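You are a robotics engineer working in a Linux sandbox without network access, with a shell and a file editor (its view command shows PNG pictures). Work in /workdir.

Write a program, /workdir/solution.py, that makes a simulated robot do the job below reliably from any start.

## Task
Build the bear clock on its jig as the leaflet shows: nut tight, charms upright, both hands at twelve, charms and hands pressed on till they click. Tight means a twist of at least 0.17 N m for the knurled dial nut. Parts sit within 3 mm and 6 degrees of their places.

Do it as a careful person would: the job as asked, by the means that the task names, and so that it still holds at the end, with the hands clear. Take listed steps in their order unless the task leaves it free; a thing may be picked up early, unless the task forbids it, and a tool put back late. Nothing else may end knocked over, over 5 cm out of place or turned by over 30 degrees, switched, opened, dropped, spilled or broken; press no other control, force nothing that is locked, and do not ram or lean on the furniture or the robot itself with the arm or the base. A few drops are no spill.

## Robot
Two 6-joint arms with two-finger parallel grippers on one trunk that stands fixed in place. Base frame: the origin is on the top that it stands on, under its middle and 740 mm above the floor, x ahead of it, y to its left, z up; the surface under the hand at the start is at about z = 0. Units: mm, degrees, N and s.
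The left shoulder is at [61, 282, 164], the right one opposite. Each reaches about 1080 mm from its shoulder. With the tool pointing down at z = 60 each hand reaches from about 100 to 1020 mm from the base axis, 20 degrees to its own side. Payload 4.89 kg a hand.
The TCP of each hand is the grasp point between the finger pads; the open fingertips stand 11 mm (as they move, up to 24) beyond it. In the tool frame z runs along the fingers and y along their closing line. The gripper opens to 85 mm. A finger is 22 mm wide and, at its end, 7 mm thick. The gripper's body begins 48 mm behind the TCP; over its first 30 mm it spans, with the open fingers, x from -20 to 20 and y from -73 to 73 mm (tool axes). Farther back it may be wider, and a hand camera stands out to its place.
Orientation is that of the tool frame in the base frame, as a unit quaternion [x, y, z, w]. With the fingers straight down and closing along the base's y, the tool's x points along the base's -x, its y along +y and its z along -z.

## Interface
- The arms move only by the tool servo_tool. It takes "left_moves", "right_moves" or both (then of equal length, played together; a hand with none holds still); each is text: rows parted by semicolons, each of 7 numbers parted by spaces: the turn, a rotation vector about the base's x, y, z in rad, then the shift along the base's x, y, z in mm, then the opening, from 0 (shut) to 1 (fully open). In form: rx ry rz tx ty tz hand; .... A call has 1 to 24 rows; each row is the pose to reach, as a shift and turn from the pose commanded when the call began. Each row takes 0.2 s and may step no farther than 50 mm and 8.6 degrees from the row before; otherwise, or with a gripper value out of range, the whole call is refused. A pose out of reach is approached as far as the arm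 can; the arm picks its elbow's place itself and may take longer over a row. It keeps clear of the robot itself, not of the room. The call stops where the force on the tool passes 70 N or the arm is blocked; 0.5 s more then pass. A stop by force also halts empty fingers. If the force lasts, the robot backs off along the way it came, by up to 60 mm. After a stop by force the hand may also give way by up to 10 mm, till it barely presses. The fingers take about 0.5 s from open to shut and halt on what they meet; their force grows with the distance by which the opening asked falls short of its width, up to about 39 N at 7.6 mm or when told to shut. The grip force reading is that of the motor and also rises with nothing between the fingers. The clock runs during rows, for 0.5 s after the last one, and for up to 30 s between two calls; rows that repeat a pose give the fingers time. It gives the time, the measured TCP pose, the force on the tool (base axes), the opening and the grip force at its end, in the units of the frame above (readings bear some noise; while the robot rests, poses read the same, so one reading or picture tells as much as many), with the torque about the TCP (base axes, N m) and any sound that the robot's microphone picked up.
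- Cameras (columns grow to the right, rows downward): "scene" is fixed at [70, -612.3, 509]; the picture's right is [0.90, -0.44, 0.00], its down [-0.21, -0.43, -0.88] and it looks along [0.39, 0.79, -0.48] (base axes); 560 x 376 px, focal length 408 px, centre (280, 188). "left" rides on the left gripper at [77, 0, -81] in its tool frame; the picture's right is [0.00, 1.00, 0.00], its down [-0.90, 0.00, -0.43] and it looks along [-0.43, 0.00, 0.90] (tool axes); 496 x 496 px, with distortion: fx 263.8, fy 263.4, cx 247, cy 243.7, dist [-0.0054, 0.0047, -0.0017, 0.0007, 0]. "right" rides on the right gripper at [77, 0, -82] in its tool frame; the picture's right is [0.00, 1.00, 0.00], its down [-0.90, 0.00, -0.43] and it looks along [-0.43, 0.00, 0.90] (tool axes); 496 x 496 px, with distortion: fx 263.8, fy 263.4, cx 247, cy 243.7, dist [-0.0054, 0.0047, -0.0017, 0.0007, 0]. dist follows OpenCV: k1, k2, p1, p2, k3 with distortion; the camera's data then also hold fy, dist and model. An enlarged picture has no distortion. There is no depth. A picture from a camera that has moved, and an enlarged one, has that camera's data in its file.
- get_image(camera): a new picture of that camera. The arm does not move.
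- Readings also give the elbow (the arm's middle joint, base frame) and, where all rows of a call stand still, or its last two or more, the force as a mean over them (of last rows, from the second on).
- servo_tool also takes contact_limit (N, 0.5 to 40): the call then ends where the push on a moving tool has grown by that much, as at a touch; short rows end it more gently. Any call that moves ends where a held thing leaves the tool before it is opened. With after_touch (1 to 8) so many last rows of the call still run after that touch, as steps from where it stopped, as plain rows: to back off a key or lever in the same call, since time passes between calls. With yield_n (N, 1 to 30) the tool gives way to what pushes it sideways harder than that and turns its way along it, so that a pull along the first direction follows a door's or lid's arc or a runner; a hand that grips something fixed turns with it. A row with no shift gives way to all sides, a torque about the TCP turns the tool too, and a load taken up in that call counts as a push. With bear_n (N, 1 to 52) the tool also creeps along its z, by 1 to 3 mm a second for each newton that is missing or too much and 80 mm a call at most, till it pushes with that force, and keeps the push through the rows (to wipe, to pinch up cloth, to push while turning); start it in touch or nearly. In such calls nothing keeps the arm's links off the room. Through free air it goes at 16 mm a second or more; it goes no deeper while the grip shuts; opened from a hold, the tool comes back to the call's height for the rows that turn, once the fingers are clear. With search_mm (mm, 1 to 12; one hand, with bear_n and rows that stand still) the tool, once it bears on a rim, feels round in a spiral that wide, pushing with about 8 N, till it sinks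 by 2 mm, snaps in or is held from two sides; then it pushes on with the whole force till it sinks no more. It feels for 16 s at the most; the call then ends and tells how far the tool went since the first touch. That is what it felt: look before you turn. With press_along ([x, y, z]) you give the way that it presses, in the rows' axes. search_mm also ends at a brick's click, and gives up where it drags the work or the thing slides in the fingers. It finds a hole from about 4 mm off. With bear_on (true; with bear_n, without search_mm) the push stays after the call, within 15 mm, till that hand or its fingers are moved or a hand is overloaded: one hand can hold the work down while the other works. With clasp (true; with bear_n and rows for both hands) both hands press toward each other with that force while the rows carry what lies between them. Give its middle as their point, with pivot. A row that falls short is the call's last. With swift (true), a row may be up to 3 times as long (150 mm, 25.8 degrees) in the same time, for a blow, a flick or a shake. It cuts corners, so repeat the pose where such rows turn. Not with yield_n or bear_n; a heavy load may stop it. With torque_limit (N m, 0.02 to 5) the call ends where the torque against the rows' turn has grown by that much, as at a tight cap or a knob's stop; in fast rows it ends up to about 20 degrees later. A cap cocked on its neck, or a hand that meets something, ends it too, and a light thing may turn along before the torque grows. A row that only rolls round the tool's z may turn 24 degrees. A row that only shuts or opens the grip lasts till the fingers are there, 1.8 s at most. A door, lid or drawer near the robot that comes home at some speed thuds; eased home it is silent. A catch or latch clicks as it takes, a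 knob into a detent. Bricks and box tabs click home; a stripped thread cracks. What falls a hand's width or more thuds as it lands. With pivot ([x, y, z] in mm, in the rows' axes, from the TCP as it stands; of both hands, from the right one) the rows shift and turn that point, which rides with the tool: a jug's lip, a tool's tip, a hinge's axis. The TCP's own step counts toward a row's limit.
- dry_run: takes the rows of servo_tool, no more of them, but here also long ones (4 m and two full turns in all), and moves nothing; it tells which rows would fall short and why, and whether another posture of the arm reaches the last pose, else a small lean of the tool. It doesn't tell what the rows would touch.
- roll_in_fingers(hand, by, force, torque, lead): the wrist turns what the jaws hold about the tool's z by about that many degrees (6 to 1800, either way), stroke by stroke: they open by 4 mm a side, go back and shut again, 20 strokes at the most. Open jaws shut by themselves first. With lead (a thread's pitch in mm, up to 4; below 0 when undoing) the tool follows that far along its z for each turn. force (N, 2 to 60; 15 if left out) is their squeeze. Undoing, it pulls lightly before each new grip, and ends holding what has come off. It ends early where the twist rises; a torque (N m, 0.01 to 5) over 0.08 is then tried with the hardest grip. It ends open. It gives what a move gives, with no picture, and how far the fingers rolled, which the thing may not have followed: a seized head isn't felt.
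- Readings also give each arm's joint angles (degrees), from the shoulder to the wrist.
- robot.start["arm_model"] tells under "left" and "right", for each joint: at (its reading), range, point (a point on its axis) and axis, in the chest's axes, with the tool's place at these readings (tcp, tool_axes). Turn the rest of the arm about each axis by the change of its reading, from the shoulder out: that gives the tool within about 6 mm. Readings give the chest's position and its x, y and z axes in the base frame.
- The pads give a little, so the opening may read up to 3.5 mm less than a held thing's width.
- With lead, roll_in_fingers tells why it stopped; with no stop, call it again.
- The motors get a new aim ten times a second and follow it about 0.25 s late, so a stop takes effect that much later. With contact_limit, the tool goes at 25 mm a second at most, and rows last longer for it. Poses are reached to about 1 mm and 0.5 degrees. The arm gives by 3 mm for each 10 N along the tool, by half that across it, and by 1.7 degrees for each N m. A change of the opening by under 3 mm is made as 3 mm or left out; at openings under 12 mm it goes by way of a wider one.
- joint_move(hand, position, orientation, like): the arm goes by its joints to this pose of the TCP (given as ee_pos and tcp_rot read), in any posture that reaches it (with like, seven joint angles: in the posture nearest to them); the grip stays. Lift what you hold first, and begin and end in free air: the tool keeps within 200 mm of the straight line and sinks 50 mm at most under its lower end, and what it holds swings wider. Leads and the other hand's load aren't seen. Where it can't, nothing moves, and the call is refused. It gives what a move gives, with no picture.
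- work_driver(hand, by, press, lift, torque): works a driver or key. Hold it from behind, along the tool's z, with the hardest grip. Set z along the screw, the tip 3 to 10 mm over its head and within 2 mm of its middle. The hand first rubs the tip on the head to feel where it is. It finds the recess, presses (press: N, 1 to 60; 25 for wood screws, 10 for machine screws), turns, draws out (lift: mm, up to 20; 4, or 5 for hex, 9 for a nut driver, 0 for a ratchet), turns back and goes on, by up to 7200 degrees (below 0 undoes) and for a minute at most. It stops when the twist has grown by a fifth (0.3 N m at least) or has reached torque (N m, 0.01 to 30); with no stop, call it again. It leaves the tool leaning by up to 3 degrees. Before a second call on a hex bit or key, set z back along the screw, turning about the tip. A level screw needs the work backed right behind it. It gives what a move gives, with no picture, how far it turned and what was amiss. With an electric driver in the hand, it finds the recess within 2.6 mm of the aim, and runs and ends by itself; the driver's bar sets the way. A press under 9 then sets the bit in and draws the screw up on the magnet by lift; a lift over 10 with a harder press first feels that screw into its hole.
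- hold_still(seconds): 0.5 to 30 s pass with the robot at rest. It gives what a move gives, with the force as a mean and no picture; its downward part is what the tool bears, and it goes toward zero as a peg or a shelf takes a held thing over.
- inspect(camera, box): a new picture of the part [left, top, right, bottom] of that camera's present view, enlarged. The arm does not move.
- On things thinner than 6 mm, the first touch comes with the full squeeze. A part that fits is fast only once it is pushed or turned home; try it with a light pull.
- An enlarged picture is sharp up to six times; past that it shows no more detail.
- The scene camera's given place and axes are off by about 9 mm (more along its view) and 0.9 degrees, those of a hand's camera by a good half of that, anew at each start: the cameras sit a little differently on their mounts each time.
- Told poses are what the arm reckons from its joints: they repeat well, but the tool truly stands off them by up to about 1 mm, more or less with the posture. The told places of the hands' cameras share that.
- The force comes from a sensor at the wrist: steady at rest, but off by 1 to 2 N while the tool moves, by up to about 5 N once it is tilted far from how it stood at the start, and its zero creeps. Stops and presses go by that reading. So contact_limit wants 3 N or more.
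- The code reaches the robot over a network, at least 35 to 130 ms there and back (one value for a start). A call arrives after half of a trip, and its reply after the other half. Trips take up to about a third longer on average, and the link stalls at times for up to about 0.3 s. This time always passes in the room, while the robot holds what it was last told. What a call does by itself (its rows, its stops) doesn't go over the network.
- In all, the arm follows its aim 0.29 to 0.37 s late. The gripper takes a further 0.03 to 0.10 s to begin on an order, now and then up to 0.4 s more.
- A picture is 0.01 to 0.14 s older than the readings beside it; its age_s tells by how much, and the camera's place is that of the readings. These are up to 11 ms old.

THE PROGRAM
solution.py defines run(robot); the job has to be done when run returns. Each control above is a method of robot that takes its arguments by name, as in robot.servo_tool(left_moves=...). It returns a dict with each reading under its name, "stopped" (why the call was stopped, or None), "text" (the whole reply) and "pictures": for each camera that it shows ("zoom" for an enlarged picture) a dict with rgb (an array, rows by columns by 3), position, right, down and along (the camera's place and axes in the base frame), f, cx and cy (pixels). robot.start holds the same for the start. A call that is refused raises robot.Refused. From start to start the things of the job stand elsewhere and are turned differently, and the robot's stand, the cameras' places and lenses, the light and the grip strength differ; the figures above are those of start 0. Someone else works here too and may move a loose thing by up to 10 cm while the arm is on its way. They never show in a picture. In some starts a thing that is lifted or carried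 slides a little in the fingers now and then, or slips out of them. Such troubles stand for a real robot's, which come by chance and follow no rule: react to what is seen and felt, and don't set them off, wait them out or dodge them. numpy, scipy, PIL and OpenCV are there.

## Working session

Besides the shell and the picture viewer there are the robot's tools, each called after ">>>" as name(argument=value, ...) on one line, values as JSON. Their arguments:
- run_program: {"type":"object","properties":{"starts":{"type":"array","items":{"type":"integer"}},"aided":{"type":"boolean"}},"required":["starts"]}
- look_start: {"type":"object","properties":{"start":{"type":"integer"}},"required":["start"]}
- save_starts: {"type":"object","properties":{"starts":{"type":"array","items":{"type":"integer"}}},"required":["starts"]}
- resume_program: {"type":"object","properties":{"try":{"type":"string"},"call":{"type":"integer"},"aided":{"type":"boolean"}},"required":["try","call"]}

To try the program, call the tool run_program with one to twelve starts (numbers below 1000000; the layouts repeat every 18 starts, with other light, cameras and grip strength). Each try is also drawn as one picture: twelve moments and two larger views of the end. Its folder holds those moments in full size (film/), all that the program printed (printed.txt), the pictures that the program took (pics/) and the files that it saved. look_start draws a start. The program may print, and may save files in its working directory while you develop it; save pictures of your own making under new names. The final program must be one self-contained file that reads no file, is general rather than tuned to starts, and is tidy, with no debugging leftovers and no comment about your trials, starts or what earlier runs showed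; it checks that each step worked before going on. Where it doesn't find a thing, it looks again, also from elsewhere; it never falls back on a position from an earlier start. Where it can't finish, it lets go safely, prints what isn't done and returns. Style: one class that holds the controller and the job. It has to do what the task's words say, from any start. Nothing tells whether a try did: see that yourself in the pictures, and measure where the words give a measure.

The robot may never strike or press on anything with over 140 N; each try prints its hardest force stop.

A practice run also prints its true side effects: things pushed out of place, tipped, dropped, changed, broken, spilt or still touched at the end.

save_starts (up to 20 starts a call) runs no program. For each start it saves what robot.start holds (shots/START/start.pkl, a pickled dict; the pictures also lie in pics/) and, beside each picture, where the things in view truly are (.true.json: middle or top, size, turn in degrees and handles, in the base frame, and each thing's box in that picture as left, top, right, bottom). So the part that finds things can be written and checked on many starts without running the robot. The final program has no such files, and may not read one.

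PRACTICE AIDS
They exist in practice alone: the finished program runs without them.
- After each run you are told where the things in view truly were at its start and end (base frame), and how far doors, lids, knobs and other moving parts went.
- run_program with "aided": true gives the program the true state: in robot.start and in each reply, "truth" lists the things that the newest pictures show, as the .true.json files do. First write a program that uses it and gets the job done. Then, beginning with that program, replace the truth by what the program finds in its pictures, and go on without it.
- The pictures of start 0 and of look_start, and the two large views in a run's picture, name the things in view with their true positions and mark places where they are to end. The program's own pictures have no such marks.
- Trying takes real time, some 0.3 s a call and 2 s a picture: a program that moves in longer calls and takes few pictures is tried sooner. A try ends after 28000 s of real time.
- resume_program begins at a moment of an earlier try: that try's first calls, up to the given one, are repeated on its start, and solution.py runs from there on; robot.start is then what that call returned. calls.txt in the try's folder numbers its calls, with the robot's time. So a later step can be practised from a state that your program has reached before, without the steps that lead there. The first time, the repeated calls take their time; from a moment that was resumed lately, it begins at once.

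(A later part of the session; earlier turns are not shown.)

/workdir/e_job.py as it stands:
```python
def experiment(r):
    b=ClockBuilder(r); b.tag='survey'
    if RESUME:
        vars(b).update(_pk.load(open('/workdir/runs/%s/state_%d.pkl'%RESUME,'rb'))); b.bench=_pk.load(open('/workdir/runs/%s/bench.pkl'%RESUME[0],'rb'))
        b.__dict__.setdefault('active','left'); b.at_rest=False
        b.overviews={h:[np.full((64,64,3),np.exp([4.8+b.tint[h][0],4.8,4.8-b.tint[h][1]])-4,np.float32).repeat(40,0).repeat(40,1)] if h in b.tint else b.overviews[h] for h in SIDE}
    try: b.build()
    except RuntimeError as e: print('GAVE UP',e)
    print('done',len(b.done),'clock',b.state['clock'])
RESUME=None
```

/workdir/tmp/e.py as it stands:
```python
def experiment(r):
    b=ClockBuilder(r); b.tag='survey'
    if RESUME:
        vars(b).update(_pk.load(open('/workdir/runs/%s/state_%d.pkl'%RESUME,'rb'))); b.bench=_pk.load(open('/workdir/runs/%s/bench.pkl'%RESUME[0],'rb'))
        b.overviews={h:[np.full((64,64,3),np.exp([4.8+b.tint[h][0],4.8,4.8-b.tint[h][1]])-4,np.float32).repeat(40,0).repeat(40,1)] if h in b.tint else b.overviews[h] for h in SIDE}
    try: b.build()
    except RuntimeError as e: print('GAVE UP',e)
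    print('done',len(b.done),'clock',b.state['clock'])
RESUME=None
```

```bash
cd /workdir && ls && wc -l src/*.py && cat job.sh build.py && cat src/a_head.py src/b_models.py
```

```text
__pycache__
build.py
core0.py
dev.py
e_data.py
e_dry.py
e_job.py
e_survey.py
ed.py
exp.py
job.sh
last.py
lib.py
m_dial.py
m_dial2.py
m_jig.py
m_jig2.py
m_mov.py
m_mov2.py
m_nest.py
m_parts.py
m_peg.py
m_rack.py
m_rack2.py
m_shape.py
m_shape2.py
pics
runs
sheet.py
shots
solution.py
src
start0
t_close.py
t_col.py
t_dbg.py
t_dry.py
t_dry2.py
t_fit.py
t_hue.py
t_hue2.py
t_kin.py
t_mos.py
t_mot.py
t_re.py
t_sight.py
t_stat.py
t_stat2.py
tmp
v.py
vis0.py
  195 src/a_head.py
  166 src/b_models.py
  336 src/c_vision.py
  264 src/d_motion.py
   92 src/e_survey.py
  130 src/f_parts.py
  178 src/g_grasp.py
  165 src/h_fit.py
   93 src/i_dial.py
   53 src/j_job.py
 1672 total
#!/bin/bash
# job.sh [run call] : dev build of the whole job, optionally resuming from a saved state
cd /workdir; cp e_job.py tmp/e.py
if [ -n "$1" ]; then echo "RESUME=('$1',$2); FIRST_CALL=$2" >> tmp/e.py; fi
python3 build.py tmp/e.py
"""build.py [experiment.py] -> dev solution.py ; build.py final -> clean solution.py"""
import sys,glob,re
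def source(): return ''.join(open(f).read() for f in sorted(glob.glob('/workdir/src/*.py')))
if __name__=='__main__':
    s=source()
    if sys.argv[1]=='final': s=''.join(l for l in s.splitlines(True) if not l.rstrip().endswith('#dev'))
    else: s+=open('/workdir/dev.py').read()+'\n'+open(sys.argv[1]).read()
    open('/workdir/solution.py','w').write(s); compile(s,'solution.py','exec'); print(len(s.splitlines()),'lines')
"""Builds the bear clock: movement, dial, nut, twelve charms, hour hand, minute hand.

Lengths are in mm and angles in degrees. A pose is a 4 x 4 matrix in the base frame. In the
frame of every part, y points to twelve o'clock and z out of the face of the clock.
"""
from functools import partial
from itertools import product
from types import SimpleNamespace as Record

import cv2
import numpy as np
from scipy.spatial.transform import Rotation


# ---------------------------------------------------------------------------- geometry

def shift(x=0.0, y=0.0, z=0.0):
    pose = np.eye(4)
    pose[:3, 3] = x, y, z
    return pose


def twist(change):
    """The pose for a shift (first three numbers) and a rotation vector (last three)."""
    pose = shift(*change[:3])
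    pose[:3, :3] = cv2.Rodrigues(np.radians(np.array(change[3:6], float)))[0]
    return pose


def turn(axis, angle):
    return twist([0, 0, 0, *(angle * (axis == name) for name in "xyz")])


def planar(x, y, z, yaw):
    return shift(x, y, z) @ turn("z", yaw)


def inverse(pose):
    return np.linalg.inv(pose)


def apply(pose, points):
    return np.asarray(points) @ pose[:3, :3].T + pose[:3, 3]


def unit(vectors):
    return vectors / np.maximum(np.linalg.norm(vectors, axis=-1, keepdims=True), 1e-9)


def wrap(angle, period=360):
    return (angle + period / 2) % period - period / 2


def yaw_of(pose):
    return np.degrees(np.arctan2(pose[1, 0] - pose[0, 1], pose[0, 0] + pose[1, 1]))


def tilt_of(pose):
    return np.degrees(np.arccos(np.clip(pose[2, 2], -1, 1)))


def rotation_between(start, end):
    """The rotation vector (rad, base axes) that turns one pose into the other."""
    return Rotation.from_matrix(end[:3, :3] @ start[:3, :3].T).as_rotvec()


def apart(a, b):
    """Distance and angle between two poses."""
    return np.linalg.norm(a[:3, 3] - b[:3, 3]), np.degrees(np.linalg.norm(rotation_between(a, b)))


def between(start, end, share):
    pose = twist([0, 0, 0, *np.degrees(rotation_between(start, end)) * share]) @ start
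    pose[:3, 3] = start[:3, 3] + (end[:3, 3] - start[:3, 3]) * share
    return pose


def solid(pose, half_x, half_y, low, high, rounding=0.0):
    """An obstacle: a box whose upright edges may be rounded, as far as to a cylinder."""
    return Record(into=inverse(pose @ shift(z=(low + high) / 2)), rounding=rounding,
                  half=np.array([half_x - rounding, half_y - rounding, (high - low) / 2]))


def column(pose, radius, low, high):
    return solid(pose, radius, radius, low, high, radius)


def distance_to(body, points):
    """Signed distance of points from a solid."""
    x, y, z = np.moveaxis(np.abs(apply(body.into, points)) - body.half, -1, 0)
    side = np.hypot(np.maximum(x, 0), np.maximum(y, 0)) + np.minimum(np.maximum(x, y), 0) - body.rounding
    return np.hypot(np.maximum(side, 0), np.maximum(z, 0)) + np.minimum(np.maximum(side, z), 0)


# ---------------------------------------------------------------------------- the robot's build

SIDE = {"left": 1, "right": -1}
OTHER = {"left": "right", "right": "left"}
SHOULDER = {hand: np.array([60.0, 420.0 * side, 164.0]) for hand, side in SIDE.items()}
UPPER_ARM, FOREARM, SIDE_STEP, WRIST, TOOL = 425.0, 392.0, 134.0, 100.0, 242.0
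JOINT_LOW = np.array([-165, -90, 10, -60, 25, -170])
JOINT_HIGH = np.array([165, 108, 158, 265, 155, 170])
PARKED = np.array([90.0, -22, 57, 35, 90, 0])
DOWN = np.diag([-1.0, 1, -1, 1])
FULL_OPENING = 85.0
PICTURE = 496
ROWS = 22
SELF_MARGIN = 22.0
NO_LOAD = np.zeros((0, 4))
STANDOFF = 40.0
PLAY = 10.0
RELAYED = 100


def fingertip(opening):
    """How far the fingertips stand beyond the TCP."""
    return np.interp(opening, [15, 30, 45, 60, 85], [24, 23.5, 21.7, 18.8, 11])


def joints_for(hand, poses):
    """The six joint angles for each tool pose, elbow up; NaN where there are none."""
    poses = np.reshape(poses, (-1, 4, 4))
    side, x, z = SIDE[hand], poses[:, :3, 0], poses[:, :3, 2]
    wrist = poses[:, :3, 3] - TOOL * z - SHOULDER[hand]
    with np.errstate(invalid="ignore", divide="ignore"):
        heading = np.arctan2(wrist[:, 1], wrist[:, 0]) + side * np.arcsin(SIDE_STEP / np.hypot(*wrist[:, :2].T))
        ahead = np.stack([np.cos(heading), np.sin(heading), 0 * heading], 1)
        across = np.cross([0, 0, 1], ahead)
        link = unit(np.cross(z, across))
        out, up = ((wrist - WRIST * link) * ahead).sum(1), (wrist - WRIST * link)[:, 2]
        elbow = np.arccos((out ** 2 + up ** 2 - UPPER_ARM ** 2 - FOREARM ** 2) / (2 * UPPER_ARM * FOREARM))
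        lift = np.arctan2(out, up) - np.arctan2(FOREARM * np.sin(elbow), UPPER_ARM + FOREARM * np.cos(elbow))
        joints = np.degrees(np.stack([
            -side * wrap(heading, 2 * np.pi), lift, elbow,
            lift + elbow + np.pi / 2 - np.arctan2((link * ahead).sum(1), link[:, 2]),
            np.pi / 2 + side * np.arcsin((z * across).sum(1)),
            side * np.arctan2((np.cross(link, x) * z).sum(1), -(link * x).sum(1))], 1))
    return joints


def arm_at(hand, joints):
    """The tool poses for rows of joint angles, and spheres that cover the arm's links."""
    q, side = np.radians(np.reshape(joints, (-1, 6))).T[:, :, None], SIDE[hand]
    ahead = np.hstack([np.cos(q[0]), -side * np.sin(q[0]), 0 * q[0]])
    across = np.cross([0, 0, 1], ahead)
    upper, fore, link = (np.sin(a) * ahead + np.cos(a) * np.array([0, 0, 1])
                         for a in (q[1], q[1] + q[2], q[1] + q[2] + np.pi / 2 - q[3]))
    z = np.sin(q[4]) * np.cross(across, link) - side * np.cos(q[4]) * across
    x = -np.cos(q[5]) * link + side * np.sin(q[5]) * np.cross(z, link)
    axes = np.stack([-side * across, upper, fore, link, z], 1)
    tools = np.tile(np.eye(4), (len(z), 1, 1))
    tools[:, :3, :3] = np.stack([x, np.cross(z, x), z], 2)
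    tools[:, :3, 3] = SHOULDER[hand] + np.array([SIDE_STEP, UPPER_ARM, FOREARM, WRIST, TOOL]) @ axes
    return tools, SHOULDER[hand] + LINKS[:, :5] @ axes


# Spheres on the links: steps sideways, along the upper arm, the forearm, the wrist link and the
# tool; then the radius, and the number of the link.
LINKS = np.array(
    [[side, 0, 0, 0, 0, 63, 0] for side in (0, 40, 80, 120, 155)]
    + [[138, along, 0, 0, 0, 54, 0] for along in range(60, 400, 45)]
    + [[side, UPPER_ARM, 0, 0, 0, 62, 1] for side in (10, 55, 100, 145)]
    + [[7, UPPER_ARM, along, 0, 0, 46, 1] for along in range(70, 380, 40)]
    + [[side, UPPER_ARM, FOREARM, 0, 0, 46, 2] for side in (-10, 30, 70, 110)]
    + [[SIDE_STEP, UPPER_ARM, FOREARM, along, 0, 46, 2] for along in (-10, 30, 70)]
    + [[SIDE_STEP, UPPER_ARM, FOREARM, WRIST, along, 45, 3] for along in (-15, 20, 55, 90, 120, 145)], float)


def gripper_spheres(opening):
    """Spheres (x, y, z, radius in the tool frame) that cover the gripper and its camera."""
    pad, tip = opening / 2, fingertip(opening)
    finger = [(x, pad + y, tip, 0) for x in (-11, -5.5, 0, 5.5, 11) for y in (0, 7.5)]
    finger += [(x, pad + 3.7, tip - z, 4.2) for x in (-7.3, 0, 7.3) for z in (5, 11, 17)]
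    finger += [(x, pad + 7, tip - z, 7.5) for x in (-4.5, 4.5) for z in (25, 35)]
    linkage = ((pad + 15, tip - 50), (pad / 2 + 37, tip / 2 - 58), (52 + pad / 5, -78), (pad / 2 + 10, -52), (24, -75))
    finger += [(x, y, z, 15) for x in (-7, 7) for y, z in linkage]
    camera = [(84, -9, -96, 27), (84, 9, -96, 27), (52, 0, -118, 24)]
    return np.vstack([finger, np.array(finger) * [1, -1, 1, 1], camera])


WRIST_ON = np.searchsorted(LINKS[:, 6], 2)
PEDESTALS = [column(shift(x, y), radius, 0, top) for x, y, _ in SHOULDER.values() for radius, top in ((77, 30), (66, 105))]
MAST = [column(np.eye(4), 48, 0, 85), solid(shift(-10), 94, 40, 75, 125, 20),
        column(shift(-8, 0, 105) @ turn("y", -13), 28, 0, 750), solid(shift(-180), 100, 90, 740, 1000)]
STANDING = np.array([(x, y, z, 76 - z / 8) for x, y, _ in SHOULDER.values() for z in (10, 50, 90)]
                    + [(0, 0, 20, 48), (0, 0, 60, 48)] + [(x, 0, 100, 40) for x in (-60, -20, 20, 55)]
                    + [(-8 - 0.23 * z, 0, 105 + z, 26) for z in range(30, 500, 30)])


def steps_between(hand, a, b, distance, angle):
    """Into how many steps a joint-space line is cut for none to pass the distance or the angle."""
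    tools = arm_at(hand, np.linspace(a, b, 13))[0]
    shifts = np.linalg.norm(np.diff(tools[:, :3, 3], axis=0), axis=1)
    turns = np.degrees(Rotation.from_matrix(tools[1:, :3, :3] @ tools[:-1, :3, :3].transpose(0, 2, 1)).magnitude())
    return int(max(12 * shifts.max() / distance, 12 * turns.max() / angle, np.abs(a - b).max() / angle / 1.5)) + 1


# ---------------------------------------------------------------------------- the kit

def ring(radius, count=24, centre=(0, 0), first=0.0):
    angles = np.radians(first + np.arange(count) * 360 / count)
    return np.c_[np.cos(angles), np.sin(angles)] * radius + centre


def rectangle(half_x, half_y, centre=(0, 0)):
    return np.array([[-half_x, -half_y], [half_x, -half_y], [half_x, half_y], [-half_x, half_y]], float) + centre


def mirrored(right_half):
    right_half = np.array(right_half, float)
    return np.vstack([right_half, right_half[-2:0:-1] * [-1, 1]])


def lifted(outline, height):
    return np.c_[outline, np.full(len(outline), height)]


def along(outline, height, count):
    """Evenly spaced points of a closed outline with its direction there: rows of six numbers."""
    closed = np.vstack([outline, outline[:1]])
    length = np.r_[0, np.cumsum(np.linalg.norm(np.diff(closed, axis=0), axis=1))]
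    places = (np.arange(count) + 0.5) * length[-1] / count
    here, before, after = (np.c_[np.interp(places + step, length, closed[:, 0]), np.interp(places + step, length, closed[:, 1])]
                           for step in (0, -0.2, 0.2))
    return np.c_[lifted(here, height), lifted(unit(after - before), 0)]


def circle(radius, height, count, centre=(0, 0)):
    return along(ring(radius, 96, centre), height, count)


def hour_mark(hour):
    """The place of a charm in the dial's frame."""
    return 86 * np.sin(np.radians(30 * hour)), 86 * np.cos(np.radians(30 * hour))


BOARD_TOP, RACK_TOP, NEST_FLOOR, POST_TOP, DIAL_TOP = 12.0, 15.0, 46.2, 61.2, 71.3
POSTS = ring(99.3, 8, first=22.5)
EAR_BEARINGS = (48.75, 131.25)
EARS = np.array([[76.4, 87.1], [-76.4, 87.1]])
RACK_HOLES = [(56 * (across - 1.5), 56 * (row - 1), 6 - row) for across in range(4) for row in range(3)]

JIG_EDGES = np.vstack([along(rectangle(112, 112), BOARD_TOP, 64), along(rectangle(36.4, 36.4), 52, 24)]
                      + [circle(3.8, 14.3, 8, corner) for corner in rectangle(98, 98)]
                      + [circle(6.5, POST_TOP, 8, post) for post in POSTS])
FULL_WALL_EDGES = np.array([[x, y, 52, 1, 0, 0] for x in range(-10, 11, 2) for y in (-28.8, -36.4)], float)
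RACK_EDGES = np.vstack([along(rectangle(112, 84), RACK_TOP, 56)] + [circle(r, RACK_TOP, 8, (x, y)) for x, y, r in RACK_HOLES])
BLOCK_EDGES = along(rectangle(50, 50), 60, 40)
DIAL_EDGES = np.vstack(
    [[row for row in circle(108, 0, 90) if np.linalg.norm(EARS - row[:2], axis=1).min() > 30]]
    + [[row for row in circle(27, 0, 28, ear) if np.hypot(*row[:2]) > 112] for ear in EARS]
    + [circle(5 - hour % 3, 0, 12, hour_mark(hour)) for hour in range(12)]
    + [circle(13.5, 0, 16, (side * 80.2, 91.5)) for side in (1, -1)] + [circle(5.9, 0, 10, (side * 34.4, 22)) for side in (1, -1)])

# How things look from above: outlines painted in turn, 1 for their colour and -1 for its absence.
JIG_PLAN = [(rectangle(126, 126), -1), (rectangle(112, 112), 1), (rectangle(48, 48), 0), (rectangle(34, 34), -1)]
RACK_PLAN = [(rectangle(126, 98), -1), (rectangle(112, 84), 1)]
BLOCK_PLAN = [(rectangle(76, 76), -1), (rectangle(50, 50), 1)]
DIAL_PLAN = ([(ring(122, 48), -1)] + [(ring(41, 24, ear), -1) for ear in EARS] + [(ring(108, 48), 1)]
             + [(ring(27, 24, ear), 1) for ear in EARS] + [(ring(15, 24, ear * 1.05), -1) for ear in EARS]
             + [(ring(20, 24, (0, -32)), -1)])
LEAFLET_PLAN = [(rectangle(250, 18), -1), (rectangle(210, 9, (0, 9)), 1)]


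# The small parts. layers: outlines with the heights between which they stand; length and area: the
# limits of what a picture shows of the part, from any side.
STAR = np.vstack([np.array([[0.87, 15.26], [0, 16.14], [-0.87, 15.26], [-4.63, 7.71], [-5.9, 6.78]]) @ turn("z", -72 * point)[:2, :2]
                  for point in range(5)])
HEART = mirrored([[0, -12.62], [2.22, -11.76], [3.95, -10.14], [8.94, -5.19], [10.54, -3.48], [12.05, -1.67], [13.29, 0.35], [14.14, 2.55],
                  [14.51, 4.87], [14.37, 7.24], [13.17, 9.23], [11.5, 10.83], [9.59, 12.06], [7.26, 12.11], [5.04, 11.47], [3.19, 10.19],
                  [1.83, 8.26], [0, 6.74]]) - [0, 0.45]
BEAR = mirrored([[0, -13.2], [4.28, -13.42], [6.47, -13.28], [8.64, -12.72], [10.67, -11.83], [12.51, -10.63], [14.07, -9.07], [15.09, -7.16],
                 [15.73, -5.1], [16.04, -2.97], [15.83, -0.9], [15.15, 1.14], [14.9, 3.3], [15.86, 5.2], [16.01, 7.3], [15.63, 9.35],
                 [14.47, 11.03], [12.78, 11.84], [11.01, 12.11], [9.3, 11.53], [7.83, 10.09], [6.55, 8.22], [4.21, 8.38], [0, 8.92]]) + [0, 1.75]
BEAR_FACE = np.vstack([along(ring(1, 48) * [4.84, 3.85] + [0, -4.22], 17.25, 28)] + [circle(1.67, 17.25, 12, (x, 9.32)) for x in (-11.54, 11.54)])
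HOUR_BLADE = mirrored([[0, 6], [2.9, 6], [5.45, 35.9], [0, 49.6]])
MINUTE_BLADE = mirrored([[0, 6], [2.85, 6], [3.88, 55], [0, 68.2]])


def grips_on(outline, height, directions):
    """Ways to grip a part by an outline: the tool's pose on it, the width, the pitch and a cost."""
    grips = []
    for direction in directions:
        points = along(outline, 0, 400)[:, :2] @ turn("z", direction)[:2, :2]
        across, depth = points[np.abs(points[:, 0]) <= 11].T
        near, far = across[depth < depth.min() + 0.6], across[depth > depth.max() - 0.6]
        skew = max(0.0, near.min() - far.max(), far.min() - near.max())
        cost = skew + 2.5 * (max(np.ptp(near), np.ptp(far)) < 8)
        centred = turn("z", direction) @ shift(0, (depth.min() + depth.max()) / 2, height)
        for pitch, bite in product(range(-130, 131, 10), (5.0, 3.2, 1.5)) if skew < 6 else ():
            pose = centred @ turn("y", pitch) @ DOWN @ shift(z=bite - fingertip(np.ptp(depth)))
            grips.append(Record(pose=pose, width=np.ptp(depth), pitch=pitch, cost=cost + (5 - bite) / 2))
    return grips


def shape_of(layers, spacing=1.0):
    edges = []
    for outline, low, high in layers:
        count = int(np.linalg.norm(outline - np.roll(outline, 1, 0), axis=1).sum() / spacing)
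        edges += [along(outline, low, count), along(outline, high, count)]
        edges += [[[x, y, z, 0, 0, 1] for x, y in outline] for z in np.arange(low + 0.7, high, 1.4 * spacing)]
    return Record(layers=layers, edges=np.vstack(edges))


def part_model(layers, length, area, directions=range(0, 360, 6), peg=0.0, period=360, front=(), details=()):
    corners = np.vstack([lifted(outline, z) for outline, *heights in layers for z in heights])
    middle = np.array([0, 0, np.mean(layers[0][1:])])
    return Record(**vars(shape_of(layers, 1.6 if length[1] > 50 else 1.0)), length=length, area=area, period=period,
                  corners=corners, middle=middle, hull=np.vstack([corners, lifted(ring(peg, 8), 0)]),
                  front=np.reshape(front, (-1, 6)), back=circle(peg, 0, 40)[:40 if peg else 0],
                  details=[shape_of(layers, 0.7) for layers in details], grips=grips_on(layers[0][0], middle[2], directions))


def rounded_square(half, radius):
    return np.vstack([ring(radius, 12, corner, 180 + 90 * index)[:4] for index, corner in enumerate(rectangle(half - radius, half - radius))])


SPINDLE = [(ring(5, 16), 23.3, 33.7), (ring(3.1, 12), 33.7, 45.1), (ring(1.5, 8), 45.1, 53.2)]
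ACROSS_BLADE = (66, 78, 90, 102, 114, 246, 258, 270, 282, 294)
KINDS = {
    "movement": part_model([(rounded_square(28, 3), 2.9, 14.2), (rectangle(10.2, 11.7, (0, 37.7)), 3, 4), *SPINDLE],
                           (55, 115), (1500, 6500), (90, 270), details=[SPINDLE]),
    "nut": part_model([(ring(12.35, 36), 0.6, 9.2)], (19, 36), (180, 800), range(0, 360, 15), period=1,
                      front=np.vstack([circle(5.29, 10, 40), circle(11.5, 10, 60)])),
    "bear": part_model([(BEAR, 7.85, 16.3)], (22, 48), (220, 1400), peg=4.8, front=BEAR_FACE),
    "heart": part_model([(HEART, 7.85, 16.3)], (20, 44), (200, 1200), peg=3.8),
    "star": part_model([(STAR, 7.85, 16.3)], (20, 44), (200, 1200), peg=2.8, period=72),
    "hour hand": part_model([(ring(7.97, 28), 0, 9), (HOUR_BLADE, 0.2, 2.7)], (38, 70), (250, 850), ACROSS_BLADE,
                            front=np.vstack([circle(3.05, 9, 20), circle(7.97, 9, 28)])),
    "minute hand": part_model([(ring(7.96, 28), 0, 10.8), (MINUTE_BLADE, 0.2, 2.7)], (45, 92), (250, 950), ACROSS_BLADE,
                              front=circle(7.95, 10.8, 28))}

# How far above its seat a part first meets what it goes on.
ENTRY = {"movement": 6.0, "nut": 22.5, "bear": 7.5, "heart": 7.5, "star": 7.5, "hour hand": 16.5, "minute hand": 8.0}
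CLICKING = ("bear", "heart", "star", "hour hand", "minute hand")


def jig_solids(pose):
    walls = [solid(pose, 40, 40, 0, NEST_FLOOR - 0.5)] + [solid(pose @ shift(x, y), 11.5, 11.5, 0, 52) for x, y in rectangle(25, 25)]
    return [solid(pose, 112, 112, 0, BOARD_TOP)] + walls + [column(pose @ shift(x, y), 7.5, 0, POST_TOP) for x, y in POSTS]


def dial_solids(pose):
    return [column(pose, 108, -9, 0)] + [column(pose @ shift(x, y), 27, -9, 0) for x, y in EARS]


def leaflet_solids(pose):
    """The leaning sheet and its stand, from the middle of the sheet's foot."""
    return [solid(pose @ turn("x", -27) @ shift(y=40), 215, 45, -20, 302), solid(pose @ shift(y=160), 215, 40, 0, 265)]


def walls(ahead, right, left):
    """Solids that fence the arms in."""
    return [solid(shift(ahead + 500), 500, 3000, 0, 2000), solid(shift(y=min(right, -800) - 500), 3000, 500, 0, 2000),
            solid(shift(y=max(left, 800) + 500), 3000, 500, 0, 2000)]


def unexplored(right, left):
    """Room left for what may stand on a stretch of the bench: low things in front, leaflets behind."""
    return [solid(shift(1000 + start, (right + left) / 2), 1000, (left - right) / 2, 0, top)
            for start, top in ((-200, 85), (300, 160), (560, 275))]
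```

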